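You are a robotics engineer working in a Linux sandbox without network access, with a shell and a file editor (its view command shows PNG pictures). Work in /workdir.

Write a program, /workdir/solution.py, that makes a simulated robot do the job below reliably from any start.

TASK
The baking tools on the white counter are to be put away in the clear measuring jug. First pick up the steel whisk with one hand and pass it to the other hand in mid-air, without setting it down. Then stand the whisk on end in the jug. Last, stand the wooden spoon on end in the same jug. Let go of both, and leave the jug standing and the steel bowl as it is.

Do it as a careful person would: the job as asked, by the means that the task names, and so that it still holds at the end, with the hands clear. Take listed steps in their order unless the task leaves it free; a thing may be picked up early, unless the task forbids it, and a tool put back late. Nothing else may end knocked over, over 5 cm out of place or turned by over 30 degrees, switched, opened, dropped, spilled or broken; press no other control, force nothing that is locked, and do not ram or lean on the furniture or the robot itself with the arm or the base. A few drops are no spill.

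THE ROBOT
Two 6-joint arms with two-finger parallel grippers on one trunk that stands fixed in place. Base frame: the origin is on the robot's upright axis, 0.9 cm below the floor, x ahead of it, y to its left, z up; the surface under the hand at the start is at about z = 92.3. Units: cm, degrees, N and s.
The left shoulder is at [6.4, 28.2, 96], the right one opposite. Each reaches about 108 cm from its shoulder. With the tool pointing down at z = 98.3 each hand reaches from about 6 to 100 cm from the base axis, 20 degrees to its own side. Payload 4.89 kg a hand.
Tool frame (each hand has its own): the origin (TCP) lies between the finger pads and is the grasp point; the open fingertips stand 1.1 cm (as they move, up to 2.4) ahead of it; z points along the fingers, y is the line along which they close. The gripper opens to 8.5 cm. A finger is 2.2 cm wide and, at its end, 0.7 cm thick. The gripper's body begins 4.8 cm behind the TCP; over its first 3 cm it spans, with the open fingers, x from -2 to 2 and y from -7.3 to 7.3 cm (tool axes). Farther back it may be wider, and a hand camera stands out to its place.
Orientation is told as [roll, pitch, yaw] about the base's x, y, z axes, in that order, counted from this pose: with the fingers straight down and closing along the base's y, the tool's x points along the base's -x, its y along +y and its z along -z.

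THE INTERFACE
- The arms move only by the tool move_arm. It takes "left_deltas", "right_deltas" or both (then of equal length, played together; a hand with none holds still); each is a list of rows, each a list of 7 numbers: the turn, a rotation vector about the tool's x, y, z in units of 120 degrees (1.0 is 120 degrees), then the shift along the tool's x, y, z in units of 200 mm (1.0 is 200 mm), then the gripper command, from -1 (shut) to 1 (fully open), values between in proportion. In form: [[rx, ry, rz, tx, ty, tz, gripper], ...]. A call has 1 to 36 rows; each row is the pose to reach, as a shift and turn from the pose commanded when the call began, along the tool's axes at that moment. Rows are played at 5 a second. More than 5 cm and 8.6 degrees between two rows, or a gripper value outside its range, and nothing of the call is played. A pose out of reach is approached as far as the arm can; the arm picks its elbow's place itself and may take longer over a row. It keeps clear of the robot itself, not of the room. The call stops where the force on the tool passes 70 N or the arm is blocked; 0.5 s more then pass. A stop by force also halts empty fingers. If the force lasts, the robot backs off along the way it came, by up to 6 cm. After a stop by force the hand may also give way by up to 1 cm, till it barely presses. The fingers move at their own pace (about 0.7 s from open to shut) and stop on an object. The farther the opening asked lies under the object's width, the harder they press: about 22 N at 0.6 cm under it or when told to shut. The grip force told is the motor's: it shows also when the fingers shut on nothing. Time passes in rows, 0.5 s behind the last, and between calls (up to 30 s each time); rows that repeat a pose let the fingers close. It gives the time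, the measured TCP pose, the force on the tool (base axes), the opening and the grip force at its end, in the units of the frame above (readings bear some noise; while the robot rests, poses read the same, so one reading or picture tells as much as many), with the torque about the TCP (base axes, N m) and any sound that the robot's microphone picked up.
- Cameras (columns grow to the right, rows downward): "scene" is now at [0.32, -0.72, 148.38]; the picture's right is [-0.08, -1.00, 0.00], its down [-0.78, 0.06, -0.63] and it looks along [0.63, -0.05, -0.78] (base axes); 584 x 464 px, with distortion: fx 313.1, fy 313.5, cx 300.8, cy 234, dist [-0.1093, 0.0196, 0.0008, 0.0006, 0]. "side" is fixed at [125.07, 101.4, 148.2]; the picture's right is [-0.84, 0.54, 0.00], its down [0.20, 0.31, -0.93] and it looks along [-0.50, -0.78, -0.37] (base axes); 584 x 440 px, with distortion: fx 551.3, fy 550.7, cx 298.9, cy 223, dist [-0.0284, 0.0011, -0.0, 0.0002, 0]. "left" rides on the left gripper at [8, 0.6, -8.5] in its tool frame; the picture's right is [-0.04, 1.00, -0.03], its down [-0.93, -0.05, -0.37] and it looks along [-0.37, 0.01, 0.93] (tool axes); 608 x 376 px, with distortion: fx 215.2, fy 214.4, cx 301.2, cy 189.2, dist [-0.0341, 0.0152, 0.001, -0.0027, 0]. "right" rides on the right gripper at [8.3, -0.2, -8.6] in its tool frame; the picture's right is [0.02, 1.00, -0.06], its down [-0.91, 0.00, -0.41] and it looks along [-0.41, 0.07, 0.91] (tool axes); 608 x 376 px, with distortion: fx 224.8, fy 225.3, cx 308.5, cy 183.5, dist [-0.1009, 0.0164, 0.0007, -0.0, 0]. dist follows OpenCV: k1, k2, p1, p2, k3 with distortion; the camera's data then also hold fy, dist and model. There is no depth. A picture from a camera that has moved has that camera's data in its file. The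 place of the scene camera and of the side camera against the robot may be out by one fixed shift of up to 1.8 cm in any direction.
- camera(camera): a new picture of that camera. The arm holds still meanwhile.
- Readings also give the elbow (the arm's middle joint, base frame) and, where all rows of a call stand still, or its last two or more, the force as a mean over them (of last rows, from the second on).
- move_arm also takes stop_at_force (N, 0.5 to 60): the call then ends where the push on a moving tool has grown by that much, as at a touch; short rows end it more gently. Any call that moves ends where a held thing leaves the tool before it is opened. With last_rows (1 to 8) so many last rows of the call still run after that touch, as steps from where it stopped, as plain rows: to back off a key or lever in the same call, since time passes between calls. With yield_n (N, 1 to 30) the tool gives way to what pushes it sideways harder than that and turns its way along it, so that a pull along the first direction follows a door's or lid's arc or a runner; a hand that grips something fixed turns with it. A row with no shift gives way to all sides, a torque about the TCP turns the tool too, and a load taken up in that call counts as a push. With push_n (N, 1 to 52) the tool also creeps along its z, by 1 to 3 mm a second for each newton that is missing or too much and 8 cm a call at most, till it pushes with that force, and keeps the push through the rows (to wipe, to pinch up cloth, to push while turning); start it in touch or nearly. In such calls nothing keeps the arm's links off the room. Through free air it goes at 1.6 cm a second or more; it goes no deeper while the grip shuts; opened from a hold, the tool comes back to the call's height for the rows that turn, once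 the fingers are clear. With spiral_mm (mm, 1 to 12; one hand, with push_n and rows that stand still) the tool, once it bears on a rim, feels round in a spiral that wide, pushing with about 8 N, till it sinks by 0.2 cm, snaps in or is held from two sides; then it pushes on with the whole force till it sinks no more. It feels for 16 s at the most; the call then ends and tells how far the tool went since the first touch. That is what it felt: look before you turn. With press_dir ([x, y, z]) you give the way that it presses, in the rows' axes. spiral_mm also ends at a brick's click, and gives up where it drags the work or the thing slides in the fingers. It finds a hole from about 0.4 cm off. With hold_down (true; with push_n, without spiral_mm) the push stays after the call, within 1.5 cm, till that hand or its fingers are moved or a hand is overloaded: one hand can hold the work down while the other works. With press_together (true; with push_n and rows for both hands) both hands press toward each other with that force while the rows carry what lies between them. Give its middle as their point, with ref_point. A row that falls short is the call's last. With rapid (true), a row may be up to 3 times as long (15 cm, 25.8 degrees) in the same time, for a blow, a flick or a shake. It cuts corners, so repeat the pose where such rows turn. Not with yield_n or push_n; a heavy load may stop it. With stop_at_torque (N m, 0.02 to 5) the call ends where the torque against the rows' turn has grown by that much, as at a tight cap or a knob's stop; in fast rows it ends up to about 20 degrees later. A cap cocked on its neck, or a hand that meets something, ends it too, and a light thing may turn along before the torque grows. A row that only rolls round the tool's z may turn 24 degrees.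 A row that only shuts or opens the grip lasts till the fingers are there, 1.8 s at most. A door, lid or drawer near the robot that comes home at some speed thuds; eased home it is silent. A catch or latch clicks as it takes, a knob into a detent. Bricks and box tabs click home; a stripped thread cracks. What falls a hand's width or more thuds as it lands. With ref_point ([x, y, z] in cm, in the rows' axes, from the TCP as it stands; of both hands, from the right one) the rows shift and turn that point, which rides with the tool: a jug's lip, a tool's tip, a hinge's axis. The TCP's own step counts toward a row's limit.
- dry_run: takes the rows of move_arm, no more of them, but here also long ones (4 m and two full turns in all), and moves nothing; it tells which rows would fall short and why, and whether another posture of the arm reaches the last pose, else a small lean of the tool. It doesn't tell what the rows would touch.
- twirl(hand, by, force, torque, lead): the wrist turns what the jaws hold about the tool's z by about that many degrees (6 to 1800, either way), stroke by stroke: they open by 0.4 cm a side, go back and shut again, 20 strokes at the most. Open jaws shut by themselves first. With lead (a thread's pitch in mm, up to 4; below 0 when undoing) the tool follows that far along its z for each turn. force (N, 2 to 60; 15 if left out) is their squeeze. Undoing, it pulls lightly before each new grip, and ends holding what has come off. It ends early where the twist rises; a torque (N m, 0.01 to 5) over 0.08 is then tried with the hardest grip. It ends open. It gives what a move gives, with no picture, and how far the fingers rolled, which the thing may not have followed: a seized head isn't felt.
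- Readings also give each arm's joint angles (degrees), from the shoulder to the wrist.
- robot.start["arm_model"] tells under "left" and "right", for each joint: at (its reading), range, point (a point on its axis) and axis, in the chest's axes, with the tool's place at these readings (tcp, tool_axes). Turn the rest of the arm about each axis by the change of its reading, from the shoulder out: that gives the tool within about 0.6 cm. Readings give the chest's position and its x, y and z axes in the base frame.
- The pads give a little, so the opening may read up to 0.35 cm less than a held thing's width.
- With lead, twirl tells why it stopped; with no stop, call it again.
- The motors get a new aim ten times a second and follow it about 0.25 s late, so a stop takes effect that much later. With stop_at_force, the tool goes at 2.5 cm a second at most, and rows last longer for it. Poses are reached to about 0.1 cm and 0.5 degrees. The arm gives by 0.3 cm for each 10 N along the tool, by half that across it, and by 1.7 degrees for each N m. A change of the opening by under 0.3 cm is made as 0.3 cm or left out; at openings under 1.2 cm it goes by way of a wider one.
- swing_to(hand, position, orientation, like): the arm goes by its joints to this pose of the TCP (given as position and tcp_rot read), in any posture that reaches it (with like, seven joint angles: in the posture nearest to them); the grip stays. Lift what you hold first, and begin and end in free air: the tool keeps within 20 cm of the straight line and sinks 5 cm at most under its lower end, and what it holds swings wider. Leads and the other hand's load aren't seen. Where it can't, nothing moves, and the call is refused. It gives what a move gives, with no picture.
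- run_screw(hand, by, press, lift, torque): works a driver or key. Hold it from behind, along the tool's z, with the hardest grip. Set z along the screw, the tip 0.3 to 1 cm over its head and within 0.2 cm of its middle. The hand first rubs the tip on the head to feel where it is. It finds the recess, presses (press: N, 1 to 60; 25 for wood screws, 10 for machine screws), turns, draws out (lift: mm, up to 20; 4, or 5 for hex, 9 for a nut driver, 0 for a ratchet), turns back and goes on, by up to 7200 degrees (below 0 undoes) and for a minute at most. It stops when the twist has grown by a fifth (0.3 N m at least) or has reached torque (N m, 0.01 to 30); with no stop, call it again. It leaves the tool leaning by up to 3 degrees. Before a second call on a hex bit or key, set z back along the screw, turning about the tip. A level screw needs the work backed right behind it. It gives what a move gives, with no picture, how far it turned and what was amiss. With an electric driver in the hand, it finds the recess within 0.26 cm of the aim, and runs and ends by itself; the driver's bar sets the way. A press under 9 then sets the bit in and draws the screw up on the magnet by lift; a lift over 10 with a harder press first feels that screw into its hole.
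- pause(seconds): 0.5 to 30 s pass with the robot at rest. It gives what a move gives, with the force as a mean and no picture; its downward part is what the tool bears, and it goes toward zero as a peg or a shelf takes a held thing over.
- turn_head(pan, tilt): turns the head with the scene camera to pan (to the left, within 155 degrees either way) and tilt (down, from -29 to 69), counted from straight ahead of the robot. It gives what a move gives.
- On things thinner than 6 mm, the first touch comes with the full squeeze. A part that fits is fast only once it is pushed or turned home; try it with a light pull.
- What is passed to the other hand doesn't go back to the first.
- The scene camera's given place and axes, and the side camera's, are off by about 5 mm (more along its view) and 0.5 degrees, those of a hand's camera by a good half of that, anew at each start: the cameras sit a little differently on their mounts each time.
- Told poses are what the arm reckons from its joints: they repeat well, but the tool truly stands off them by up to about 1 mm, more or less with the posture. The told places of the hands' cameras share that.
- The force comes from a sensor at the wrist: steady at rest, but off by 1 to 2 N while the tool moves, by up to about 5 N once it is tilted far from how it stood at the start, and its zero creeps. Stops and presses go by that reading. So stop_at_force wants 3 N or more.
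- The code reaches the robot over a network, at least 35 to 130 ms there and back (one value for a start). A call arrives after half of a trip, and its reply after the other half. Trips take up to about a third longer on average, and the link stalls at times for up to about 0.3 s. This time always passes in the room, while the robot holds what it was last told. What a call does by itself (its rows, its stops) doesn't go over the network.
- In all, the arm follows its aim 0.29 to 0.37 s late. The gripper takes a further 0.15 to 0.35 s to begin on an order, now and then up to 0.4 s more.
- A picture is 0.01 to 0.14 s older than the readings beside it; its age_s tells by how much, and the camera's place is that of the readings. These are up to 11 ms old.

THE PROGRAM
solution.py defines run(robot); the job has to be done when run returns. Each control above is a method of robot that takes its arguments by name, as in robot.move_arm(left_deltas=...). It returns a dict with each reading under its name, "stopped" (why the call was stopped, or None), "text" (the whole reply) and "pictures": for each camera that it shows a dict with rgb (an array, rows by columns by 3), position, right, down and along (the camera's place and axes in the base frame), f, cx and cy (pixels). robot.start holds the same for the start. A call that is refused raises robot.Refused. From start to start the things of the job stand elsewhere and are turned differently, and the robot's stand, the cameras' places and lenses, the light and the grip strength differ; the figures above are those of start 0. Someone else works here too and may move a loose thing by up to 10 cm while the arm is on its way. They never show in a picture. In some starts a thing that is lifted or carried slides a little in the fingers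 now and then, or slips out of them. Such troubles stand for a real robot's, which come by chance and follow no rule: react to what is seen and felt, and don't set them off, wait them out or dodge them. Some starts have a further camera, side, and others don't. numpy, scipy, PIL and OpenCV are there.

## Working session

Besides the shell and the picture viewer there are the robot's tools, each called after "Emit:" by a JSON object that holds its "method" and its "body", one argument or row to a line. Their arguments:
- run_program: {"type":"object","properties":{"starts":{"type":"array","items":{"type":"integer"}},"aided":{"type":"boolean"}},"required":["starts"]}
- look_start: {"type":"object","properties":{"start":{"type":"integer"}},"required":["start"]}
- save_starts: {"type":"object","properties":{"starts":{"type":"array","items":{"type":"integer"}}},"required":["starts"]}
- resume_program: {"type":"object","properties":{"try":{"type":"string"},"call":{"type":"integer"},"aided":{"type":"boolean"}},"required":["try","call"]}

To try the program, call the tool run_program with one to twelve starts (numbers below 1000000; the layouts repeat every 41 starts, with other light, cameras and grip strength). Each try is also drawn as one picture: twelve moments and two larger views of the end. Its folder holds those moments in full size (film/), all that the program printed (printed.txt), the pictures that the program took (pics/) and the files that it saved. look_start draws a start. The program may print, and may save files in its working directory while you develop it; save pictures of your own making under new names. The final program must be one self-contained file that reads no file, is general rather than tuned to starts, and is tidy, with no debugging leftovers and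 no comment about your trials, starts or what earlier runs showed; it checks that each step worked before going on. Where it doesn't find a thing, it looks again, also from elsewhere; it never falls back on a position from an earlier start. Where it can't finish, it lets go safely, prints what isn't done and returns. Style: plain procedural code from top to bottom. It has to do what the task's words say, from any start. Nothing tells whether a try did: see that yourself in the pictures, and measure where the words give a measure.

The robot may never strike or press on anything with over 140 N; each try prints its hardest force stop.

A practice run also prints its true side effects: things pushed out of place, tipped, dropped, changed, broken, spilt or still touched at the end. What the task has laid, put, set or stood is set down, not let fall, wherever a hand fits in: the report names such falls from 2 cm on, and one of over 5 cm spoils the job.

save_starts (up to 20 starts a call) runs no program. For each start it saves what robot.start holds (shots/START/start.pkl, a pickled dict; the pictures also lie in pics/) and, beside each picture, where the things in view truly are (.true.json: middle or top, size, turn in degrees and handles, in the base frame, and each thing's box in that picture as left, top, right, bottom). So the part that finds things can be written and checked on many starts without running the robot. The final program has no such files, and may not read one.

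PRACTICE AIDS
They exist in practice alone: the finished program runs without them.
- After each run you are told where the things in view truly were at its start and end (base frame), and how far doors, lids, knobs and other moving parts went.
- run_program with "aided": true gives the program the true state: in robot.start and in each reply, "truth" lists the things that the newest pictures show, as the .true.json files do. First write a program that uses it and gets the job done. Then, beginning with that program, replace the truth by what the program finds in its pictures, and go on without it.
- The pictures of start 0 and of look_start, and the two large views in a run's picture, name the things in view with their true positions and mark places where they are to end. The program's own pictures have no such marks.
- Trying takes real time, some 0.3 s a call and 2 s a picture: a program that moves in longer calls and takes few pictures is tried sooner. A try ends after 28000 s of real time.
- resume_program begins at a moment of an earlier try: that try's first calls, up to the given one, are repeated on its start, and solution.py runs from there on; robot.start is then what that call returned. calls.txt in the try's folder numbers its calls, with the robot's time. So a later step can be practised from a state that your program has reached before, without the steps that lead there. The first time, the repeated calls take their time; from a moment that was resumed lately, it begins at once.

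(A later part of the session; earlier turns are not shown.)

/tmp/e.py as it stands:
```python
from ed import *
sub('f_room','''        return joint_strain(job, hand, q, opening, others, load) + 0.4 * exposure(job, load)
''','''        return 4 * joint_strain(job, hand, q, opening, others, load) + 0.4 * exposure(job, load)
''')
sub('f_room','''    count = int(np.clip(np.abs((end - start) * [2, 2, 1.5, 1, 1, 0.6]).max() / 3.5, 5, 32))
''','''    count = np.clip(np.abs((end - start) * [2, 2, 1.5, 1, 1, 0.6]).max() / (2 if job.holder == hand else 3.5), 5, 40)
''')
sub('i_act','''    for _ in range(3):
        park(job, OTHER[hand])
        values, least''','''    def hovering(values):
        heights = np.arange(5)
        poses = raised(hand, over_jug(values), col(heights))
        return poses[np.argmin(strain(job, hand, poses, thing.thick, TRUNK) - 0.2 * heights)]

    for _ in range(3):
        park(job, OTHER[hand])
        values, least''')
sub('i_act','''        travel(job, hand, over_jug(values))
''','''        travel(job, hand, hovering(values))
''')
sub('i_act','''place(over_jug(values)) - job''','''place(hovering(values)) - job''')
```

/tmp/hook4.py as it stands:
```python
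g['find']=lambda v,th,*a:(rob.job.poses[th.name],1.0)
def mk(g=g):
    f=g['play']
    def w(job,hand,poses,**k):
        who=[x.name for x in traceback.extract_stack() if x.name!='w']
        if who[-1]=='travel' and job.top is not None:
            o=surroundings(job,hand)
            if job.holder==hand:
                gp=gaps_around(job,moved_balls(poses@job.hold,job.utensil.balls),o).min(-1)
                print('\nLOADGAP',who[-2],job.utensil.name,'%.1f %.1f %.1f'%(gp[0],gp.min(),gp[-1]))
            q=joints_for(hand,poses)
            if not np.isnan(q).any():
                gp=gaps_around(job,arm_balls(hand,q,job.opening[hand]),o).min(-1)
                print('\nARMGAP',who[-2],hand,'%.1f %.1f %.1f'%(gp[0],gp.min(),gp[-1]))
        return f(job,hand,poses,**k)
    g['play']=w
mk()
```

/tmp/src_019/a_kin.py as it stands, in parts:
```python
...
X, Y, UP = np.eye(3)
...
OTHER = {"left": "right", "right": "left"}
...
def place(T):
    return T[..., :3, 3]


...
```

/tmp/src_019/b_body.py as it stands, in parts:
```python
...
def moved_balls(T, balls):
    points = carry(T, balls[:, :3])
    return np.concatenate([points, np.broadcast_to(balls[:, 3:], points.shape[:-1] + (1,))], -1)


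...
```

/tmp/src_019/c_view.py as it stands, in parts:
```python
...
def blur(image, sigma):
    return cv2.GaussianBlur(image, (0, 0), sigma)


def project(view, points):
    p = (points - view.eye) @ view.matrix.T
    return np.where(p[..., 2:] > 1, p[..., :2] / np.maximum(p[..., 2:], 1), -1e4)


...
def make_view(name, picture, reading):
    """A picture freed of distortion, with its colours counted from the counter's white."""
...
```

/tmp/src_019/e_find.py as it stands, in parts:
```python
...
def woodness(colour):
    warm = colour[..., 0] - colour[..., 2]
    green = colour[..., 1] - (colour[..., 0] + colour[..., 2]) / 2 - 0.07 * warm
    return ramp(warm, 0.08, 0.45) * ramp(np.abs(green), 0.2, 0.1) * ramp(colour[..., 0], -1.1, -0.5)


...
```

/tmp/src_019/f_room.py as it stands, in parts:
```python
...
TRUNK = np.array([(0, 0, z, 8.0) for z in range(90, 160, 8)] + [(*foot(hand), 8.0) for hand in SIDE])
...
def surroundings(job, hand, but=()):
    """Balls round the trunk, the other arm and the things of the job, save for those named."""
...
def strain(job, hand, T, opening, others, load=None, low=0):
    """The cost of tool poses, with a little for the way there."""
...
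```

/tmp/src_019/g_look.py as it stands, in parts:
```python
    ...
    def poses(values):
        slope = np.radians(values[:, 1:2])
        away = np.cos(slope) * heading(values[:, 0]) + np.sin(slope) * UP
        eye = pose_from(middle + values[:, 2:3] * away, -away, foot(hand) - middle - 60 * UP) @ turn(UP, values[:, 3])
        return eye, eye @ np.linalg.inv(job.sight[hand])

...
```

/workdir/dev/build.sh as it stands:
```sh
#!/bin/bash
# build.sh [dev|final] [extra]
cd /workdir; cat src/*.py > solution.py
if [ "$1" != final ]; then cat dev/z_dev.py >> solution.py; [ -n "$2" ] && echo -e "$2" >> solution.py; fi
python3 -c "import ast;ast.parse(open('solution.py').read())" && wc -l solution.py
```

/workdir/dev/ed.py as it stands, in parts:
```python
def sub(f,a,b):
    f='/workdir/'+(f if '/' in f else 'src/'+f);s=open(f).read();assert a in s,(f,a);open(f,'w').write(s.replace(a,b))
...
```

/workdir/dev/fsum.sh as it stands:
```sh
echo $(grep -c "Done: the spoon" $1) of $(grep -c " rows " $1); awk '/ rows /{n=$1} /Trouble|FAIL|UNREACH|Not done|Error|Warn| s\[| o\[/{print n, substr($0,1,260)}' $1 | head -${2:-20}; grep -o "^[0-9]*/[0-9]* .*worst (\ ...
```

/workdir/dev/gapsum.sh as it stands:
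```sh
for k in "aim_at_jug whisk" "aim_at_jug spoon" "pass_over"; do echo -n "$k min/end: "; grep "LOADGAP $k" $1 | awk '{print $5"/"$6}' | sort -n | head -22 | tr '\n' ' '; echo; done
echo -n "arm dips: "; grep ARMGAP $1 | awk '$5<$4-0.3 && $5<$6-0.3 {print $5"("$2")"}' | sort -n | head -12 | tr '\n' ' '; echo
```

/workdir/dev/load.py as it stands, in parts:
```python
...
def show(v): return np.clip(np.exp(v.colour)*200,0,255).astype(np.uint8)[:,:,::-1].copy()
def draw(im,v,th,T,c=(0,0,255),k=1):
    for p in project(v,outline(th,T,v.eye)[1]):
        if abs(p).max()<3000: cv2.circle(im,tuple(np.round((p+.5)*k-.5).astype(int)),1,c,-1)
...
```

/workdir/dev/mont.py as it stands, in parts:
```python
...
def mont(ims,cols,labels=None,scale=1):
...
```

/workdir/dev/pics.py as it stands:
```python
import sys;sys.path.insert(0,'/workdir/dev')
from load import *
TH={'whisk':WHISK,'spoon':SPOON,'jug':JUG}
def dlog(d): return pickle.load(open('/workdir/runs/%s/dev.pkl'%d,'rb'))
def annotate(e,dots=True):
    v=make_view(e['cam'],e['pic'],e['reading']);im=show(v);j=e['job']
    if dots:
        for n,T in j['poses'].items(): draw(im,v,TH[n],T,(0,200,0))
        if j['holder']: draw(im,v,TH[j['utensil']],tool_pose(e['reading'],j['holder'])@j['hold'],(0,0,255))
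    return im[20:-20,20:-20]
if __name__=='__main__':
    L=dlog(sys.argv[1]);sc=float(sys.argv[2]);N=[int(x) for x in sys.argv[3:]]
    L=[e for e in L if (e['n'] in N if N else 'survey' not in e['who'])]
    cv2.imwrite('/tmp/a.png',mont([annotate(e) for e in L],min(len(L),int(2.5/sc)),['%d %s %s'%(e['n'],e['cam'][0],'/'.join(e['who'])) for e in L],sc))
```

```bash
cd /workdir; sed -i "s/sub('f_room'/sub('f_room.py'/; s/sub('i_act'/sub('i_act.py'/" /tmp/e.py; PYTHONPATH=dev python3 /tmp/e.py; diff -r src /tmp/src_019 | grep -c '^<'; time OMP_NUM_THREADS=1 HOOK=/tmp/hook4.py python3 dev/fake.py 0 > /tmp/f1.txt; bash dev/fsum.sh /tmp/f1.txt; bash dev/gapsum.sh /tmp/f1.txt
```

```text
9
40 of 40
23/0  w l e1 slTrue [-3. -4. -1. 1.] c1000000.9 s[-11.2 3.8 -0.6 0.8] c0.7 s[11.7 -15.5 -92.7 0.1 6.7 6.6 -3.4 -28 -7 0.3] c7.1 
11/0 rows 579 calls 73 cpu 7 worst (0.0, 0, 'left', [92.0, 17.0, 108.0, 1.0], ['let_go:1387', 'back_off:1238', 'glide:755']) 
aim_at_jug whisk min/end: 3.6/7.5 3.7/7.8 3.9/7.2 3.9/7.7 4/7.8 4.1/7.2 4.1/7.2 4.1/7.7 4.2/7.3 4.2/7.7 4.4/7.1 4.4/7.1 4.4/7.2 4.4/7.4 4.4/7.4 4.4/7.7 4.5/7.4 4.5/7.7 4.5/7.7 4.5/7.8 4.6/6.9 4.6/6.9 
aim_at_jug spoon min/end: 0.1/0.3 1.2/1.2 2.9/4.1 3/5.5 3.1/4.1 3.2/3.2 3.2/3.2 3.4/3.8 3.7/3.7 3.8/4.6 4/5.9 4/6 4.1/4.1 4.2/4.5 4.2/4.7 4.3/5 4.3/5.4 4.3/5.7 4.4/4.4 4.4/4.4 4.4/5.7 4.5/4.5 
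pass_over min/end: 2.5/4.8 3/4.8 3.4/4.2 3.4/4.4 3.5/3.7 3.5/3.8 3.5/4.5 3.6/3.9 3.6/4.3 3.7/3.7 3.7/3.9 3.7/4.2 3.8/3.8 3.8/4 3.9/3.9 3.9/4.2 3.9/4.7 3.9/5.4 4/4 4/4 4/4.7 4.1/4.1 
arm dips: 2.5(pass_over) 3(pass_over) 3.1(pass_over) 3.4(pass_over) 3.5(look_from) 3.5(pass_over) 3.6(look_from) 3.7(pass_over) 3.8(grip_lying) 3.8(look_from) 3.8(look_from) 3.9(grip_lying) 
real	3m29.982s
user	6m35.746s
sys	0m10.740s
```

```bash
cd /workdir; cat > /tmp/e.py <<'E'
from ed import *
sub('i_act.py','''        return poses[np.argmin(strain(job, hand, poses, thing.thick, TRUNK) - 0.2 * heights)]
''','''        others, load = surroundings(job, hand, but=[OTHER[hand]]), moved_balls(poses @ job.hold, thing.balls)
        return poses[np.argmin(strain(job, hand, poses, thing.thick, others, load) - 0.15 * heights)]
''')
E
PYTHONPATH=dev python3 /tmp/e.py; time OMP_NUM_THREADS=1 HOOK=/tmp/hook4.py python3 dev/fake.py 1 > /tmp/f1.txt; bash dev/fsum.sh /tmp/f1.txt; bash dev/gapsum.sh /tmp/f1.txt
```

```text
39 of 40
2/1  s l e-1 slFalse [ 3. 0. -0. 0.] c2000004 s[3.7 0.1 -0 0.7] c2000004 s[-40 -0.4 95.2 -8 -4.6 19.5 3.3 -9.1 0.2 1] c600004.8 Trouble: the spoon is out of reach ['put_away' 'slide_nearer' 'plan_slide']
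2/1  s r e1 slFalse [-12. 0. -0. 0.] c2000004 s[-5.2 0 0 0.1] c2000004 s[-33.2 -1.2 41.9 -8 -0.8 -0.6 -1 -2.3 -0.7 0.9] c600004.9 Trouble: the spoon is out of reach ['put_away' 'slide_nearer' 'plan_slide']
2/1  s l e-1 slFalse [3. 0. 0. 0.] c2000004 s[-8.6 -0.2 -0 0.4] c2000004 s[-30.3 0.6 42.9 -8 -3.6 -19 2.3 0.1 -0.9 0.2] c600004.5 Trouble: the spoon is out of reach ['put_away' 'slide_nearer' 'plan_slide']
2/1  s r e-1 slFalse [ 3. 0. -0. 1.] c2000004 s[-2 -0 -0 0.3] c2000004 s[-32.7 2.4 42 -8 -6.5 23.3 3.8 -1.5 -0.5 0.7] c600004.6 Trouble: the spoon is out of reach ['put_away' 'slide_nearer' 'plan_slide']
2/1  s r e-1 slFalse [ 3. 0. -0. 0.] c2000004 s[-5.6 -0.1 -0 0.5] c2000004 s[-30.6 2.6 61 -8 -5.8 -18.7 1.9 -4.3 -0.5 0.8] c600004.6 Trouble: the spoon is out of reach ['put_away' 'slide_nearer' 'plan_slide']
2/1  s l e1 slFalse [-11. 0. -0. 1.] c2000004 s[4 0.1 -0 0.3] c2000004 s[-37.7 0.6 68.7 -8 -8 2.4 3.8 0.9 -0.5 1] c600004.8 Trouble: the spoon is out of reach ['put_away' 'slide_nearer' 'plan_slide']
2/1 Not done: the spoon does not stand in the jug.
23/1  w l e1 slTrue [-3. -5. -2. 1.] c1000001 s[-11.2 5.1 -1.9 0.5] c0.8 s[7.5 -3.7 -49.4 2.2 5 19.6 -3.7 -40.5 -2.8 0.3] c7.2 
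15/1 rows 555 calls 72 cpu 9 worst (0.1, 0, 'right', [97.0, 7.0, 107.0, 1.0], ['let_go:1388', 'back_off:1238', 'glide:755']) 
31/1 rows 533 calls 70 cpu 7 worst (0.4, 1, 'right', [97.0, 9.0, 107.0, 1.0], ['let_go:1388', 'back_off:1238', 'glide:755']) 
aim_at_jug whisk min/end: 4.1/7.2 4.2/7.2 4.2/7.7 4.2/7.7 4.2/7.8 4.3/7.5 4.3/7.8 4.4/7.3 4.4/7.4 4.5/7.1 4.5/7.5 4.5/7.6 4.6/7.3 4.6/7.5 4.7/7.2 4.7/7.4 4.7/7.8 4.8/7.5 4.8/7.6 4.8/7.8 4.9/7.1 4.9/7.4 
aim_at_jug spoon min/end: 1.1/1.1 1.4/1.4 1.9/2.3 2.4/2.4 2.4/4.1 2.6/2.6 3.2/3.2 3.5/3.5 3.5/3.5 3.5/4.6 3.6/5 3.8/5.7 3.9/5.3 3.9/6.3 4/5.5 4.2/5.3 4.3/5.5 4.3/5.9 4.3/6.6 4.4/4.4 4.4/4.4 4.4/4.9 
pass_over min/end: 1.9/5.4 2.3/4.8 2.4/5.2 2.6/5.3 2.7/5.5 2.9/3.7 3.1/4.9 3.3/4.7 3.6/3.6 3.7/5.1 3.8/3.8 3.8/4 3.8/4.3 3.8/4.3 3.8/4.7 3.8/4.9 3.9/4.7 3.9/4.8 3.9/4.9 4/4 4/4 4/4 
arm dips: 2.4(look_from) 2.4(look_from) 3.2(look_from) 3.2(pass_over) 3.3(look_from) 3.3(pass_over) 3.4(look_from) 3.4(look_from) 3.4(pass_over) 3.5(grip_lying) 3.5(pass_over) 3.6(look_from) 
real	3m31.820s
user	6m42.316s
sys	0m12.344s
```

```bash
cd /workdir; grep -h "confirm.* jug at" runs/01[3-9]*/trace.txt | awk '{print $6}' | sort -n | awk '{a[NR]=$1} END{print NR; for(i=1;i<=25;i++) printf "%s ",a[i]; print "median",a[int(NR/2)]}'; grep -n -B8 -A12 "did not come down on the counter" runs/019_start215/trace.txt | cut -c1-200
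```

```text
307
0.00 0.01 0.01 0.01 0.02 0.03 0.27 0.37 0.37 0.40 0.40 0.41 0.42 0.45 0.47 0.47 0.47 0.47 0.47 0.48 0.48 0.49 0.49 0.49 0.50 median 0.70
71-[133 c73 cpu21] in_jug True whisk at [85.7 9.9 104.8] dir [0.1 -0.5 -0.9] errH [-0.6 -0.4 -1.1] errC [-0.6 0.1 0.3]
72-[133 c73 cpu25] plan spoon right end -1 pass True [-0.3 7.5 0.4 0.2] cost 3.6
73-[141 c74 cpu25] l park/travel 12 [47. 35.9 130.9] F [-0.1 0. 0.2] w 8.47 8.47 
74-[146 c75 cpu25] r grip_lying/travel 23 [71.9 -20.5 106.] F [-0.7 -0.9 -0.4] w 8.47 8.47 
75-[146 c76 cpu25] confirm True 0.86 0.56 0.83 0.50 0.52 spoon at [72.6 -20.3 92.] dir [0.9 0.5 0.] errH [0.2 0. 0.1] errC [0.3 0. 0.]
76-[148 c77 cpu25] r grip_lying/glide 6 [71.5 -21. 99.7] F [-1.5 -0.4 -1.2] w 8.47 4.24 
77-[148 c78 cpu25] confirm True 0.90 0.86 0.87 0.47 0.57 spoon at [72.9 -20.2 92.] dir [0.9 0.5 0.] errH [0.5 -0.1 0.] errC [0.5 -0.1 0.]
78-[152 c79 cpu25] r grip_lying/glide 6 [72.3 -20.6 94.8] F [-2. -0.4 1.3] w 8.47 4.24 row 6 : 
79:[152 c79 cpu25] ## Trouble: the fingers did not come down on the counter
80-[154 c80 cpu25] r back_off/glide 7 [71.4 -21.2 103.8] F [-1.1 0.2 -1.1] w 8.47 4.24 
81-[159 c81 cpu25] r park/travel 21 [47.5 -42.5 131.1] F [-1. 0.3 -0.8] w 8.47 4.24 
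82-[159 c81 cpu25] SEEK spoon
83- search look_from [-194.2 59.4 43.2 0.1] 0.16
84-[162 c82 cpu26] r look_from/travel 11 [62. -14.9 126.3] F [-1.7 -0.5 -0.1] w 8.47 8.52 
85- search look_from [-132.7 59.1 42.7 8.8] 0.18
86-[164 c84 cpu26] r look_from/travel 7 [67.2 -31.9 125.6] F [-1.8 -0.7 -1.5] w 8.47 8.52 
87- find spoon 2 0.85 spoon at [66.3 -21.8 92.] dir [0.9 0.5 0.] errH [0. 0.1 0.1] errC [0. 0.1 0.]
88-[164 c85 cpu27] seek spoon at [66.3 -21.8 92.] dir [0.9 0.5 0.] errH [0. 0.1 0.1] errC [0. 0.1 0.]
89-[164 c85 cpu31] plan spoon left end -1 pass True [0.2 7.3 -1.4 0.8] cost 3.6
90-[172 c86 cpu31] r park/travel 9 [47.6 -42.5 131.2] F [-0.8 1. -1.4] w 8.47 8.47 
91-[177 c87 cpu31] l grip_lying/travel 13 [64.3 13.5 122.8] F [-0.7 -0.5 0.3] w 8.47 8.52 
```

```bash
cd /workdir; diff -r /tmp/src_019 src; awk 'length>120' src/*.py; bash dev/build.sh dev
```

```text
diff -r /tmp/src_019/f_room.py src/f_room.py
185c185
<         return joint_strain(job, hand, q, opening, others, load) + 0.4 * exposure(job, load)
---
>         return 4 * joint_strain(job, hand, q, opening, others, load) + 0.4 * exposure(job, load)
190c190
<     count = int(np.clip(np.abs((end - start) * [2, 2, 1.5, 1, 1, 0.6]).max() / 3.5, 5, 32))
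---
>     count = np.clip(np.abs((end - start) * [2, 2, 1.5, 1, 1, 0.6]).max() / (2 if job.holder == hand else 3.5), 5, 40)
diff -r /tmp/src_019/i_act.py src/i_act.py
123a124,129
>     def hovering(values):
>         heights = np.arange(5)
>         poses = raised(hand, over_jug(values), col(heights))
>         others, load = surroundings(job, hand, but=[OTHER[hand]]), moved_balls(poses @ job.hold, thing.balls)
>         return poses[np.argmin(strain(job, hand, poses, thing.thick, others, load) - 0.15 * heights)]
> 
128c134
<         travel(job, hand, over_jug(values))
---
>         travel(job, hand, hovering(values))
138c144
<         off = np.linalg.norm(place(over_jug(values)) - job.reading[hand + "_position"])
---
>         off = np.linalg.norm(place(hovering(values)) - job.reading[hand + "_position"])
1554 solution.py
```

Emit:
{"method": "run_program", "body": {
  "starts": [236,250,251,252,253,254,255,256,257,258],
  "aided": true
}}

```text
start 236: the program ran to its end; ended at 260 s after 134 calls; force stops 0; side effects: none; picture: runs/020_start236/film.png
truly, at the start (base frame, cm): whisk middle [68.6, -6.8, 93.5], turned -92.0 degrees; jug top [98.5, 13.7, 91.2], turned 162.0 degrees; wooden spoon middle [82.3, -24.6, 91.6], turned 25.0 degrees
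truly, at the end (base frame, cm): whisk middle [96.7, 15.8, 104.0], turned -68.0 degrees; jug top [98.5, 13.4, 91.2], turned 160.0 degrees; wooden spoon middle [97.1, 18.2, 105.6], turned -48.0 degrees
truly, parts that move: top peninsula drawer slides from 0 (shut) to 380 (open) mm: 0 at the start, 0 to 0 on the way, 0 at the end
c47 the whisk slipped out of the fingers

start 250: the program ran to its end; ended at 247 s after 124 calls; force stops 0; side effects: none; picture: runs/020_start250/film.png
truly, at the start (base frame, cm): whisk middle [64.3, -28.6, 93.3], turned 148.0 degrees; jug top [73.5, 13.3, 91.0], turned -57.0 degrees; wooden spoon middle [96.4, -2.1, 91.4], turned 47.0 degrees; measuring jug middle [74.3, 12.1, 97.9], turned -57.0 degrees; small gingerbread ornament middle [67.1, -5.0, 97.5], turned 160.0 degrees; tumbler middle [73.7, -19.7, 95.2], turned 172.0 degrees
truly, at the end (base frame, cm): whisk middle [76.2, 16.0, 103.0], turned -143.0 degrees; jug top [73.2, 13.1, 91.0], turned -53.0 degrees; wooden spoon middle [74.4, 8.7, 104.1], turned -108.0 degrees
truly, parts that move: top peninsula drawer slides from 0 (shut) to 380 (open) mm: 0 at the start, 0 to 0 on the way, 0 at the end; tomato ketchup bottle flip lid turns from 0 (shut) to 150 (open) degrees: -0 at the start, -0 to -0 on the way, -0 at the end
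c39 the whisk is not where it was

start 251: the program ran to its end; ended at 246 s after 124 calls; force stops 0; side effects: none; picture: runs/020_start251/film.png
truly, at the start (base frame, cm): whisk middle [60.3, -3.8, 94.9], turned -3.0 degrees; jug top [82.0, 24.1, 92.7], turned -66.0 degrees; wooden spoon middle [86.4, -22.0, 93.0], turned 47.0 degrees; measuring jug middle [82.6, 22.8, 99.5], turned -66.0 degrees
truly, at the end (base frame, cm): whisk middle [79.9, 28.1, 104.2], turned -55.0 degrees; jug top [82.1, 24.2, 92.7], turned -64.0 degrees; wooden spoon middle [83.2, 19.6, 106.2], turned 143.0 degrees
truly, parts that move: top peninsula drawer slides from 0 (shut) to 380 (open) mm: 0 at the start, 0 to 0 on the way, 0 at the end
c79 the spoon is not where it was
c88 the spoon is not where it was

start 252: the program ran to its end; ended at 229 s after 114 calls; force stops 0; side effects: none; picture: runs/020_start252/film.png
truly, at the start (base frame, cm): whisk middle [56.9, -16.9, 95.0], turned 124.0 degrees; jug top [83.6, 23.0, 92.7], turned 112.0 degrees; wooden spoon middle [83.4, -0.4, 93.1], turned 40.0 degrees; lid middle [77.7, -35.4, 102.4], turned -113.0 degrees; spice jar middle [77.7, -35.4, 97.7], turned -113.0 degrees; tumbler middle [66.9, 7.0, 96.9], turned -136.0 degrees
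truly, at the end (base frame, cm): whisk middle [80.5, 20.2, 104.8], turned 38.0 degrees; jug top [83.4, 22.8, 92.7], turned 112.0 degrees; wooden spoon middle [82.8, 27.2, 106.0], turned 63.0 degrees; lid middle [77.7, -35.4, 102.4], turned -113.0 degrees
truly, parts that move: top peninsula drawer slides from 0 (shut) to 380 (open) mm: 0 at the start, 0 to 0 on the way, 0 at the end; middle peninsula drawer slides from 0 (shut) to 380 (open) mm: 0 at the start, 0 to 0 on the way, 0 at the end

start 253: the program ran to its end; ended at 223 s after 115 calls; force stops 0; side effects: none; picture: runs/020_start253/film.png
truly, at the start (base frame, cm): whisk middle [57.1, -2.5, 93.7], turned 81.0 degrees; jug top [77.9, 16.1, 91.4], turned 3.0 degrees; wooden spoon middle [59.8, -28.9, 91.8], turned -165.0 degrees; tumbler middle [62.3, -45.4, 95.6], turned -21.0 degrees; can of soup middle [73.4, -2.8, 96.5], turned -114.0 degrees; measuring jug middle [79.4, 16.2, 98.3], turned 3.0 degrees
truly, at the end (base frame, cm): whisk middle [73.9, 14.6, 103.5], turned 30.0 degrees; jug top [77.7, 16.2, 91.4], turned 6.0 degrees; wooden spoon middle [82.2, 16.5, 104.6], turned 37.0 degrees; tumbler middle [62.3, -45.4, 95.6], turned -21.0 degrees
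truly, parts that move: top peninsula drawer slides from 0 (shut) to 380 (open) mm: 0 at the start, 0 to 0 on the way, 0 at the end

start 254: the program ran to its end; ended at 701 s after 443 calls; force stops 0; side effects: none; picture: runs/020_start254/film.png
truly, at the start (base frame, cm): whisk middle [57.6, -19.2, 94.5], turned -70.0 degrees; jug top [97.8, 26.6, 92.3], turned 128.0 degrees; wooden spoon middle [76.1, 0.7, 92.7], turned -176.0 degrees; snowflake ornament middle [66.7, 17.3, 100.0], turned 155.0 degrees
truly, at the end (base frame, cm): whisk middle [94.0, 26.2, 104.8], turned -15.0 degrees; jug top [97.8, 26.6, 92.3], turned 128.0 degrees; wooden spoon middle [94.9, 29.7, 105.3], turned -26.0 degrees; snowflake ornament middle [66.7, 17.3, 100.0], turned 155.0 degrees
truly, parts that move: top peninsula drawer slides from 0 (shut) to 380 (open) mm: 0 at the start, 0 to 0 on the way, 0 at the end; dishwasher program dial turns from 0 (shut) to 240 (open) degrees: 0 at the start, 0 to 0 on the way, 0 at the end
c169 the spoon is not to be seen
c221 the spoon is not to be seen
c273 the spoon is not to be seen
c325 the spoon is not to be seen
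c377 the spoon is not to be seen
c429 the spoon is not to be seen
c443 Not done: the spoon does not stand in the jug.

start 255: the program ran to its end; ended at 264 s after 135 calls; force stops 0; side effects: none; picture: runs/020_start255/film.png
truly, at the start (base frame, cm): whisk middle [58.9, 5.2, 94.9], turned -141.0 degrees; jug top [90.5, 14.3, 92.6], turned 64.0 degrees; wooden spoon middle [62.4, -6.3, 93.0], turned -137.0 degrees; lid middle [60.7, -30.4, 102.1], turned -67.0 degrees; spice jar middle [60.7, -30.4, 97.4], turned -67.0 degrees
truly, at the end (base frame, cm): whisk middle [87.6, 15.6, 105.3], turned -38.0 degrees; jug top [90.6, 14.2, 92.6], turned 64.0 degrees; wooden spoon middle [90.0, 19.0, 106.6], turned -63.0 degrees; lid middle [60.7, -30.4, 102.1], turned -67.0 degrees; spice jar middle [60.7, -30.4, 97.4], turned -67.0 degrees
truly, parts that move: top peninsula drawer slides from 0 (shut) to 380 (open) mm: 0 at the start, 0 to 0 on the way, 0 at the end; middle peninsula drawer slides from 0 (shut) to 380 (open) mm: 0 at the start, 0 to 0 on the way, 0 at the end
c84 the fingers missed the spoon

start 256: the program ran to its end; ended at 254 s after 125 calls; force stops 0; side effects: none; picture: runs/020_start256/film.png
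truly, at the start (base frame, cm): whisk middle [50.1, -12.8, 93.9], turned -137.0 degrees; jug top [86.2, 6.4, 91.7], turned 36.0 degrees; wooden spoon middle [72.4, -20.4, 92.0], turned 31.0 degrees; tomato ketchup bottle flip lid middle [75.3, -43.6, 111.3], turned to -0.0 degrees (shut 0.0, open 150.0); tomato ketchup bottle middle [75.3, -43.6, 101.0], turned 176.0 degrees
truly, at the end (base frame, cm): whisk middle [84.8, 8.6, 104.4], turned -72.0 degrees; jug top [86.2, 6.1, 91.7], turned 38.0 degrees; wooden spoon middle [90.0, 3.5, 104.8], turned -67.0 degrees; tomato ketchup bottle flip lid middle [75.3, -43.6, 111.3], turned to -0.0 degrees (shut 0.0, open 150.0); tomato ketchup bottle middle [75.3, -43.6, 101.0], turned 176.0 degrees
truly, parts that move: tomato ketchup bottle flip lid turns from 0 (shut) to 150 (open) degrees: -0 at the start, -0 to -0 on the way, -0 at the end; top peninsula drawer slides from 0 (shut) to 380 (open) mm: 0 at the start, 0 to 0 on the way, 0 at the end
c39 the whisk is not where it was

start 257: the program ran to its end; ended at 303 s after 139 calls; force stops 0; side effects: none; picture: runs/020_start257/film.png
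truly, at the start (base frame, cm): whisk middle [53.5, -21.9, 94.4], turned 97.0 degrees; jug top [98.3, 17.6, 92.2], turned 42.0 degrees; wooden spoon middle [76.7, 0.2, 92.6], turned 151.0 degrees; tomato ketchup bottle flip lid middle [70.0, -18.9, 111.8], turned to -0.0 degrees (shut 0.0, open 150.0); tomato ketchup bottle middle [70.0, -18.9, 101.5], turned -169.0 degrees; can of kidney beans middle [72.1, -40.4, 97.3], turned 65.0 degrees
truly, at the end (base frame, cm): whisk middle [94.6, 16.9, 104.3], turned 7.0 degrees; jug top [98.4, 17.5, 92.2], turned 41.0 degrees; wooden spoon middle [93.9, 13.9, 105.8], turned 3.0 degrees; tomato ketchup bottle flip lid middle [70.0, -18.9, 111.8], turned to -0.0 degrees (shut 0.0, open 150.0); can of kidney beans middle [72.1, -40.4, 97.3], turned 65.0 degrees
truly, parts that move: tomato ketchup bottle flip lid turns from 0 (shut) to 150 (open) degrees: -0 at the start, -0 to -0 on the way, -0 at the end; top peninsula drawer slides from 0 (shut) to 380 (open) mm: 56.5 at the start, 56.5 to 56.5 on the way, 56.5 at the end; middle peninsula drawer slides from 0 (shut) to 380 (open) mm: 0 at the start, 0 to 0 on the way, 0 at the end
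c39 the whisk is not where it was
c120 the spoon does not come to rest over the jug

start 258: the program ran to its end; ended at 233 s after 115 calls; force stops 0; side effects: none; picture: runs/020_start258/film.png
truly, at the start (base frame, cm): whisk middle [74.2, 6.2, 94.4], turned -16.0 degrees; jug top [90.0, 29.2, 92.1], turned 7.0 degrees; wooden spoon middle [85.6, -10.4, 92.5], turned 36.0 degrees
truly, at the end (base frame, cm): whisk middle [86.1, 28.0, 104.3], turned 6.0 degrees; jug top [89.9, 29.2, 92.1], turned 6.0 degrees; wooden spoon middle [89.7, 33.7, 105.5], turned 55.0 degrees
truly, parts that move: top peninsula drawer slides from 0 (shut) to 380 (open) mm: 40.9 at the start, 40.9 to 40.9 on the way, 40.9 at the end; middle peninsula drawer slides from 0 (shut) to 380 (open) mm: 47.4 at the start, 47.4 to 47.4 on the way, 47.4 at the end
```

```bash
cd /workdir; awk '/plan spoon/{p=1} p' runs/020_start254/trace.txt | grep -v "look_from" | sed -n 28,100p | cut -c1-190; echo ======; awk '/plan spoon/{p=1} p' runs/020_start257/trace.txt | grep -v -E "look_from|^ fit" | tail -38 | cut -c1-190
```

```text
 fit spoon [10.1 -0.2 -0.3 -1.6] 0.40
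 fit spoon [12. -0.2 -0.5 2.5] 0.38
[171 c94 cpu24] hold after None spoon at [66.8 -2.1 109.6] dir [-0.5 -0.5 -0.7] errH [-0.3 -0. 0.1] errC [-0.4 -0. 0.1]
[173 c95 cpu24] l pass_over/glide 4 [74.3 9.2 121.5] F [-3.2 0.7 0.2] w 5.25 1.09 
[177 c96 cpu24] l pass_over/glide 6 [73.7 4.3 118.1] F [-3.1 0.8 -0.1] w 5.25 1.09 
[179 c97 cpu24] l pass_over/set_grip 5 [73.7 4.3 118.] F [-2.5 0.7 0.] w 1.15 1.04 
[181 c98 cpu24] r pass_over/set_grip 5 [62.9 -5.8 107.1] F [-0.2 1.9 1.7] w 1.15 3.71 
[183 c99 cpu24] r back_off/glide 7 [56.8 -11.4 110.7] F [-0.3 1.9 1.1] w 1.15 3.71 
[187 c100 cpu24] r park/travel 16 [47.6 -39.2 131.] F [0.1 -0.8 0.1] w 1.15 3.71 
 search aim_at_jug [-173.9 -1. 2.6 -50. 3.6 0.3] 3.31
[192 c101 cpu24] l aim_at_jug/travel 18 [89.7 29.6 139.9] F [-2.6 0.7 0.7] w 1.15 3.71 
 TRAVEL OFF [-9.4 40.9 14.2 91.9 58.7 -33.4] [-9.4 42.7 10.5 89.4 58.9 -33.7]
[197 c104 cpu25] hold before spoon at [92.1 27.5 127.7] dir [0.2 -0.2 -1.] errH [-0.4 -0. -0.] errC [-0.3 -0. -0.1]
 fit spoon [1.1 -0.1 -0.1 -2.4] 0.76
 fit spoon [1.3 -0.1 0.1 1.6] 0.77
 fit spoon [-12.6 -0.1 0.1 1.6] 0.00
 fit spoon [-8.9 -0.1 -1.1 1.7] 0.48
 fit spoon [-5. -0.3 0. 1.6] 0.59
 fit spoon [-3.4 -0.2 -0. 0.] 0.65
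 fit spoon [-2.2 -0.1 -0.7 0.6] 0.68
[197 c104 cpu25] hold after None spoon at [92.2 27.4 126.4] dir [0.2 -0.2 -1.] errH [0.9 -0.2 -0.] errC [1. -0.2 -0.1]
[197 c104 cpu25] confirm True 0.63 jug at [97.8 26.6 91.9] err [-0. 0. -0.]
 fit whisk [163.9 2. 2.7 64.5 4.8] 0.29
[197 c104 cpu26] in_jug True whisk at [93.9 27.3 104.8] dir [0.4 -0.3 -0.8] errH [-0.4 -0. 0.7] errC [-0.3 0.2 0.2]
[202 c105 cpu26] r park/travel 18 [47.6 -39.2 131.] F [0.3 -0.6 0.2] w 1.15 8.48 
 search aim_at_jug [121.4 -0.2 -2.2 -124.9 3.6 0.2] 1.59
[206 c106 cpu26] l aim_at_jug/travel 15 [90.2 32. 140.9] F [-2.6 0.3 0.4] w 1.15 8.48 
[211 c109 cpu26] hold before spoon at [93.8 30.3 127.6] dir [0.3 -0.1 -1.] errH [0.9 -0.2 0.] errC [1. -0.1 -0.1]
 fit spoon [-0.4 -0. 0.1 1.5] 0.77
 fit spoon [-0.3 0. 0.1 1.6] 0.78
 fit spoon [-10.2 -0. -1.5 1.8] 0.50
 fit spoon [-6.6 0. 0.1 2.1] 0.60
 fit spoon [-5. 0. -0. 0.9] 0.63
 fit spoon [-2.4 0.1 -0.8 -1.3] 0.68
[211 c109 cpu26] hold after None spoon at [93.7 30.3 127.9] dir [0.3 -0.1 -1.] errH [0.7 -0.2 0.] errC [0.7 -0.1 -0.1]
[211 c109 cpu26] confirm True 0.70 jug at [97.9 26.5 91.9] err [0.1 -0.1 -0.]
 fit whisk [-174. 1.4 2.7 -23.2 4.9] 0.40
[211 c109 cpu27] in_jug True whisk at [93.8 25.8 105.] dir [0.5 -0.1 -0.9] errH [-0.4 1.8 1.5] errC [-0.3 1.1 0.9]
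[214 c110 cpu27] l aim_at_jug/glide 5 [91.7 31.7 136.7] F [-2.6 0.4 1.3] w 1.15 8.48 
[221 c111 cpu27] l stand_in_jug/glide 10 [92.5 31.3 121.4] F [-2.5 0.4 1.4] w 1.15 8.48 
[224 c112 cpu27] l stand_in_jug/glide 24 [92.4 31.4 119.] F [-2.5 0.6 1.6] w 1.15 8.48 row 14 : 
[224 c113 cpu27] confirm True 0.67 jug at [97.8 26.5 91.9] err [0. -0.1 -0.]
[226 c114 cpu27] l stand_in_jug/glide 7 [91.5 33.1 118.6] F [-2.6 0.1 0.9] w 1.15 8.48 
[229 c115 cpu27] l let_go/set_grip 5 [91.5 33. 118.6] F [-2.2 0. 0.9] w 1.95 8.48 
[231 c116 cpu27] l let_go/set_grip 5 [91.5 33. 118.6] F [-2.5 -0.3 1.1] w 4.24 8.48 
[234 c117 cpu27] l back_off/glide 12 [85.1 35.9 124.2] F [-2.4 -0.1 0.6] w 4.24 8.48 
[239 c121 cpu27] confirm True 0.56 jug at [98.3 26.7 91.9] err [0.5 0.1 -0.]
 fit whisk [172.1 2.7 0.5 62.2 4.6] 0.26
[239 c121 cpu28] in_jug True whisk at [94.7 27.1 104.8] dir [0.5 -0.1 -0.8] errH [0.2 0.2 -0.5] errC [0.2 -0.9 0.6]
 fit spoon [128.7 2.9 -3.6 66. 5.1] 0.22
 fit spoon [134.4 2.6 -2.9 19.4 5.1] 0.17
[239 c121 cpu28] in_jug False spoon at [95.4 30.6 105.7] dir [0.3 -0.2 -0.9] errH [-0.6 1.4 -1.] errC [-0.4 0.3 -1.]
[243 c125 cpu28] confirm True 0.54 jug at [98.2 26.6 91.9] err [0.4 0. -0.]
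 fit spoon [124.6 2.1 -4.6 109.6 5.2] 0.22
 fit spoon [124.3 2.2 -4.6 29.6 5.2] 0.19
[243 c125 cpu29] in_jug False spoon at [95.4 30.6 105.7] dir [0.3 -0.2 -0.9] errH [-0.6 1.4 -1.] errC [-0.4 0.3 -1.]
[248 c129 cpu29] confirm True 0.56 jug at [98.2 26.8 91.9] err [0.4 0.2 -0.]
 fit spoon [130.8 3. -3.3 71.4 4.9] 0.22
 fit spoon [134.6 2.8 -3. 12.5 5.1] 0.17
[248 c129 cpu29] in_jug False spoon at [95.4 30.6 105.7] dir [0.3 -0.2 -0.9] errH [-0.6 1.4 -1.] errC [-0.4 0.3 -1.]
[252 c130 cpu29] l park/travel 13 [47.4 39.3 131.2] F [0.5 -0.4 0.2] w 8.51 8.48 
[256 c131 cpu29] r park/travel 19 [47.5 -39.1 131.1] F [0. 0.2 0.1] w 8.51 8.48 
[256 c131 cpu29] SEEK spoon
 find spoon 2 0.25 spoon at [94.9 53.1 92.6] dir [-0.5 -0.9 0.] errH [-26.6 -8.6 -17.6] errC [-20.5 -11.7 -12.5]
 find spoon 3 0.26 spoon at [94.8 53.1 92.6] dir [-0.5 -0.9 0.] errH [-26.5 -8.6 -17.6] errC [-20.4 -11.7 -12.5]
 find spoon 16 0.22 spoon at [101.1 64. 92.1] dir [0.4 0.9 0.] errH [27.4 4. -18.8] errC [33.9 7.1 -13.7]
 find jug 5 0.49 jug at [98.2 26.6 91.4] err [0.4 0. -0.5]
[297 c169 cpu40] survey level 91.40
[297 c169 cpu40] ## Trouble: the spoon is not to be seen
[310 c173 cpu40] confirm True 0.53 jug at [98.2 26.9 91.4] err [0.4 0.3 -0.5]
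 fit spoon [141.1 2.4 -2.1 65.3 5.] 0.20
 fit spoon [140.9 2.4 -2.2 13.1 4.9] 0.13
[310 c173 cpu41] in_jug False spoon at [95.4 30.6 105.7] dir [0.3 -0.2 -0.9] errH [-0.6 1.4 -1.] errC [-0.4 0.3 -1.]
======
[219 c110 cpu28] in_jug True whisk at [94.7 16.4 105.] dir [0.5 0.2 -0.9] errH [-0.6 0.8 1.] errC [-0.5 0.3 -0.3]
[225 c111 cpu28] r park/travel 19 [47.6 -43.6 131.1] F [0.4 0.3 -0.1] w 1.11 8.53 
 search aim_at_jug [-138.8 -1. 2.5 -51.6 3.8 0.2] 3.31
[230 c112 cpu28] l aim_at_jug/travel 18 [89.2 15.2 140.2] F [-0.6 0.8 -4.3] w 1.11 8.53 
[234 c115 cpu28] hold before spoon at [93.1 15.2 127.6] dir [0.3 0. -1.] errH [0.6 0.2 0.] errC [0.6 0.2 -0.1]
[234 c115 cpu29] hold after None spoon at [93. 15.2 127.7] dir [0.3 0. -1.] errH [0.5 0.2 0.] errC [0.5 0.2 -0.1]
[234 c115 cpu29] confirm True 0.69 jug at [98.4 16.9 91.8] err [-0. -0.6 -0.]
[234 c115 cpu29] in_jug True whisk at [94.8 17. 104.8] dir [0.5 -0.1 -0.8] errH [-0.4 -1.3 1.1] errC [-0.4 -0.8 0.1]
[240 c116 cpu29] r park/travel 19 [47.4 -43.5 131.2] F [0.5 0.4 0.2] w 1.11 8.53 
 search aim_at_jug [141.2 -1. -2.4 -137.5 3.9 0.6] 3.37
[245 c117 cpu30] l aim_at_jug/travel 22 [87.5 19.6 140.] F [-0.5 -0.2 -4.3] w 1.11 8.53 
[250 c120 cpu30] hold before spoon at [91.3 19.7 127.5] dir [0.3 0. -1.] errH [0.4 0.2 -0.] errC [0.5 0.2 -0.1]
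[250 c120 cpu30] hold after None spoon at [91.4 19.7 127.4] dir [0.3 0. -1.] errH [0.6 0.2 -0.] errC [0.7 0.3 -0.1]
[250 c120 cpu30] confirm True 0.69 jug at [98.3 16.9 91.8] err [-0.1 -0.6 -0.]
[250 c120 cpu31] in_jug True whisk at [94.7 16.9 105.] dir [0.5 0.1 -0.9] errH [-0.6 0.4 -1.3] errC [-0.5 -0.4 -0.1]
[250 c120 cpu31] ## Trouble: the spoon does not come to rest over the jug
[256 c121 cpu31] r park/travel 19 [47.5 -43.6 130.9] F [0.2 0.5 0.2] w 1.11 8.53 
 search aim_at_jug [-141. -1. 2.4 -50.4 3.8 0.2] 2.97
[260 c122 cpu31] l aim_at_jug/travel 17 [88.7 15.3 140.3] F [-0.1 0.4 -4.2] w 1.11 8.53 
[265 c125 cpu31] hold before spoon at [92.5 15.1 127.6] dir [0.3 -0. -1.] errH [0.6 0.3 -0.] errC [0.7 0.3 -0.1]
[265 c125 cpu32] hold after None spoon at [92.4 15.1 127.7] dir [0.3 -0. -1.] errH [0.5 0.2 0.] errC [0.5 0.2 -0.1]
[265 c125 cpu32] confirm True 0.70 jug at [98.3 16.9 91.8] err [-0.1 -0.6 -0.]
[265 c125 cpu32] in_jug True whisk at [94.6 17.1 105.] dir [0.5 0.1 -0.9] errH [-0.7 0.4 1.3] errC [-0.6 0.3 -0.3]
[268 c126 cpu32] l aim_at_jug/glide 5 [90.5 14.7 136.2] F [0.1 0.2 -3.9] w 1.11 8.53 
[275 c127 cpu32] l stand_in_jug/glide 10 [91.4 14.6 120.8] F [-0.7 0.1 -4.4] w 1.11 8.53 
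[278 c128 cpu32] l stand_in_jug/glide 24 [91.5 14.6 118.7] F [-0.3 0.4 -2.2] w 1.11 8.53 row 13 : 
[278 c129 cpu32] confirm True 0.58 jug at [98.4 16.7 91.8] err [-0. -0.8 -0.]
[280 c130 cpu32] l stand_in_jug/glide 7 [90.3 13.3 118.5] F [0.2 0.1 -4.4] w 1.11 8.53 
[283 c131 cpu32] l let_go/set_grip 5 [90.3 13.3 118.4] F [-0.4 0.3 -4.1] w 1.92 8.53 
[285 c132 cpu32] l let_go/set_grip 5 [90.3 13.3 118.4] F [-0.2 0.6 -3.9] w 4.24 8.53 
[288 c133 cpu32] l back_off/glide 12 [82.9 13.3 123.7] F [0.4 0.3 -3.8] w 4.24 8.53 
[293 c137 cpu33] confirm True 0.61 jug at [98.4 17.2 91.8] err [-0. -0.3 -0.]
[293 c137 cpu33] in_jug True whisk at [94.9 17.3 104.9] dir [0.5 0.2 -0.9] errH [-0.5 1.5 -0.6] errC [-0.3 -0.5 -0.4]
[293 c137 cpu34] in_jug True spoon at [94.1 14.6 105.6] dir [0.4 0.1 -0.9] errH [0.2 -0.1 0.1] errC [0.3 -0.3 0.6]
[298 c138 cpu34] l park/travel 14 [47. 34.9 131.1] F [0.8 -0.5 0.] w 8.48 8.53 
[303 c139 cpu34] r park/travel 21 [47.6 -43.6 131.2] F [0.3 0.4 0.] w 8.48 8.53 
[303 c139 cpu34] ## Done: the whisk stands in the jug.
[303 c139 cpu34] ## Done: the spoon stands in the jug.
```

```bash
cd /workdir; cat > dev/zoom.py <<'E'
import sys;sys.path.insert(0,'/workdir/dev')
from pics import *
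L=dlog(sys.argv[1]);N=[int(x) for x in sys.argv[2:]]
ims=[];lab=[]
for e in L:
    if e['n'] in N:
        v=make_view(e['cam'],e['pic'],e['reading']);im=show(v);w=(woodness(blur(v.colour,0.6))*255).astype(np.uint8)
        c=project(v,place(e['job']['poses']['jug'])+12*UP).astype(int)
        im2=np.dstack([w]*3).copy()
        for n,T in e['job']['poses'].items():
            if n=='spoon': draw(im2,v,TH[n],T,(0,200,0))
        for i in (im,im2):
            i=cv2.copyMakeBorder(i,110,110,110,110,cv2.BORDER_CONSTANT)
            ims.append(i[c[1]:c[1]+220,c[0]:c[0]+220]);lab.append(str(e['n']))
cv2.imwrite('/tmp/a.png',mont(ims,4,lab,1.7))
E
OMP_NUM_THREADS=1 python3 dev/zoom.py 020_start254 120 121 124 125
```

```text
(no output)
```

View /tmp/a.png

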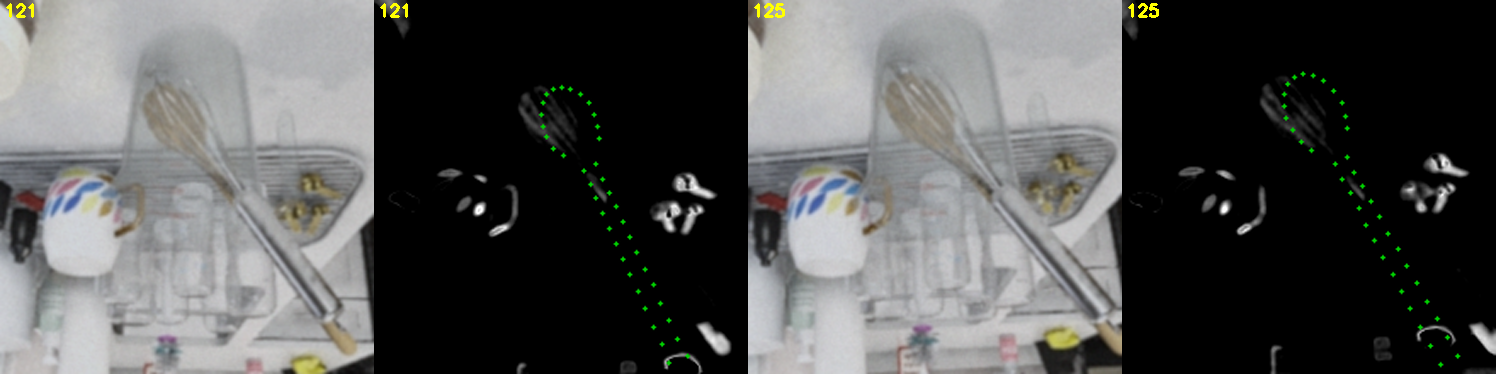

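```bash
cd /workdir; for t in spoon whisk; do echo -n "$t: "; for f in runs/01[3-9]*/trace.txt runs/020*/trace.txt; do grep -B2 "in_jug .* $t at" $f | awk -v t=$t -v f=$(basename $(dirname $f)) '$1=="fit"&&$2==t{if($NF>m)m=$NF} /in_jug/&&$6==t{print m,f;m=0}'; done | sort -n | uniq -f1 | awk '!s[$2]++{printf "%s(%s) ",$1,substr($2,10)}' | cut -c1-500; echo; done
```

```text
spoon: 0.15(254) 0.16(247) 0.22(235) 0.30(238) 0.30(249) 0.32(248) 0.39(257) 0.42(216) 0.42(255) 0.43(244) 0.44(147) 0.47(219) 0.47(232) 0.49(142) 0.49(252) 0.50(241) 0.52(237) 0.53(150) 0.53(234) 0.53(245) 0.54(149) 0.54(218) 0.54(223) 0.55(236) 0.56(226) 0.56(258) 0.57(225) 0.57(250) 0.58(145) 0.58(224) 0.58(229) 0.58(230) 0.58(246) 0.59(151) 0.59(217) 0.60(240) 0.61(140) 0.62(215) 0.63(220) 0.63(221) 0.63(243) 0.64(231) 0.65(215) 0.66(239) 0.67(148) 0.67(251) 0.68(228) 0.69(222) 0.69(221) 0.70(152) 

whisk: 0.06(242) 0.08(220) 0.10(256) 0.11(219) 0.12(147) 0.15(218) 0.15(252) 0.17(140) 0.18(251) 0.19(253) 0.19(254) 0.19(255) 0.20(216) 0.22(245) 0.24(217) 0.24(222) 0.24(225) 0.24(238) 0.29(233) 0.29(243) 0.29(248) 0.29(249) 0.29(257) 0.30(142) 0.30(244) 0.30(246) 0.31(235) 0.31(258) 0.32(215) 0.32(228) 0.32(241) 0.33(231) 0.33(236) 0.34(223) 0.34(247) 0.35(152) 0.36(143) 0.36(145) 0.36(236) 0.37(149) 0.37(230) 0.38(215) 0.38(234) 0.38(237) 0.39(221) 0.39(227) 0.40(151) 0.40(229) 0.41(148) 0.41(224) 
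```

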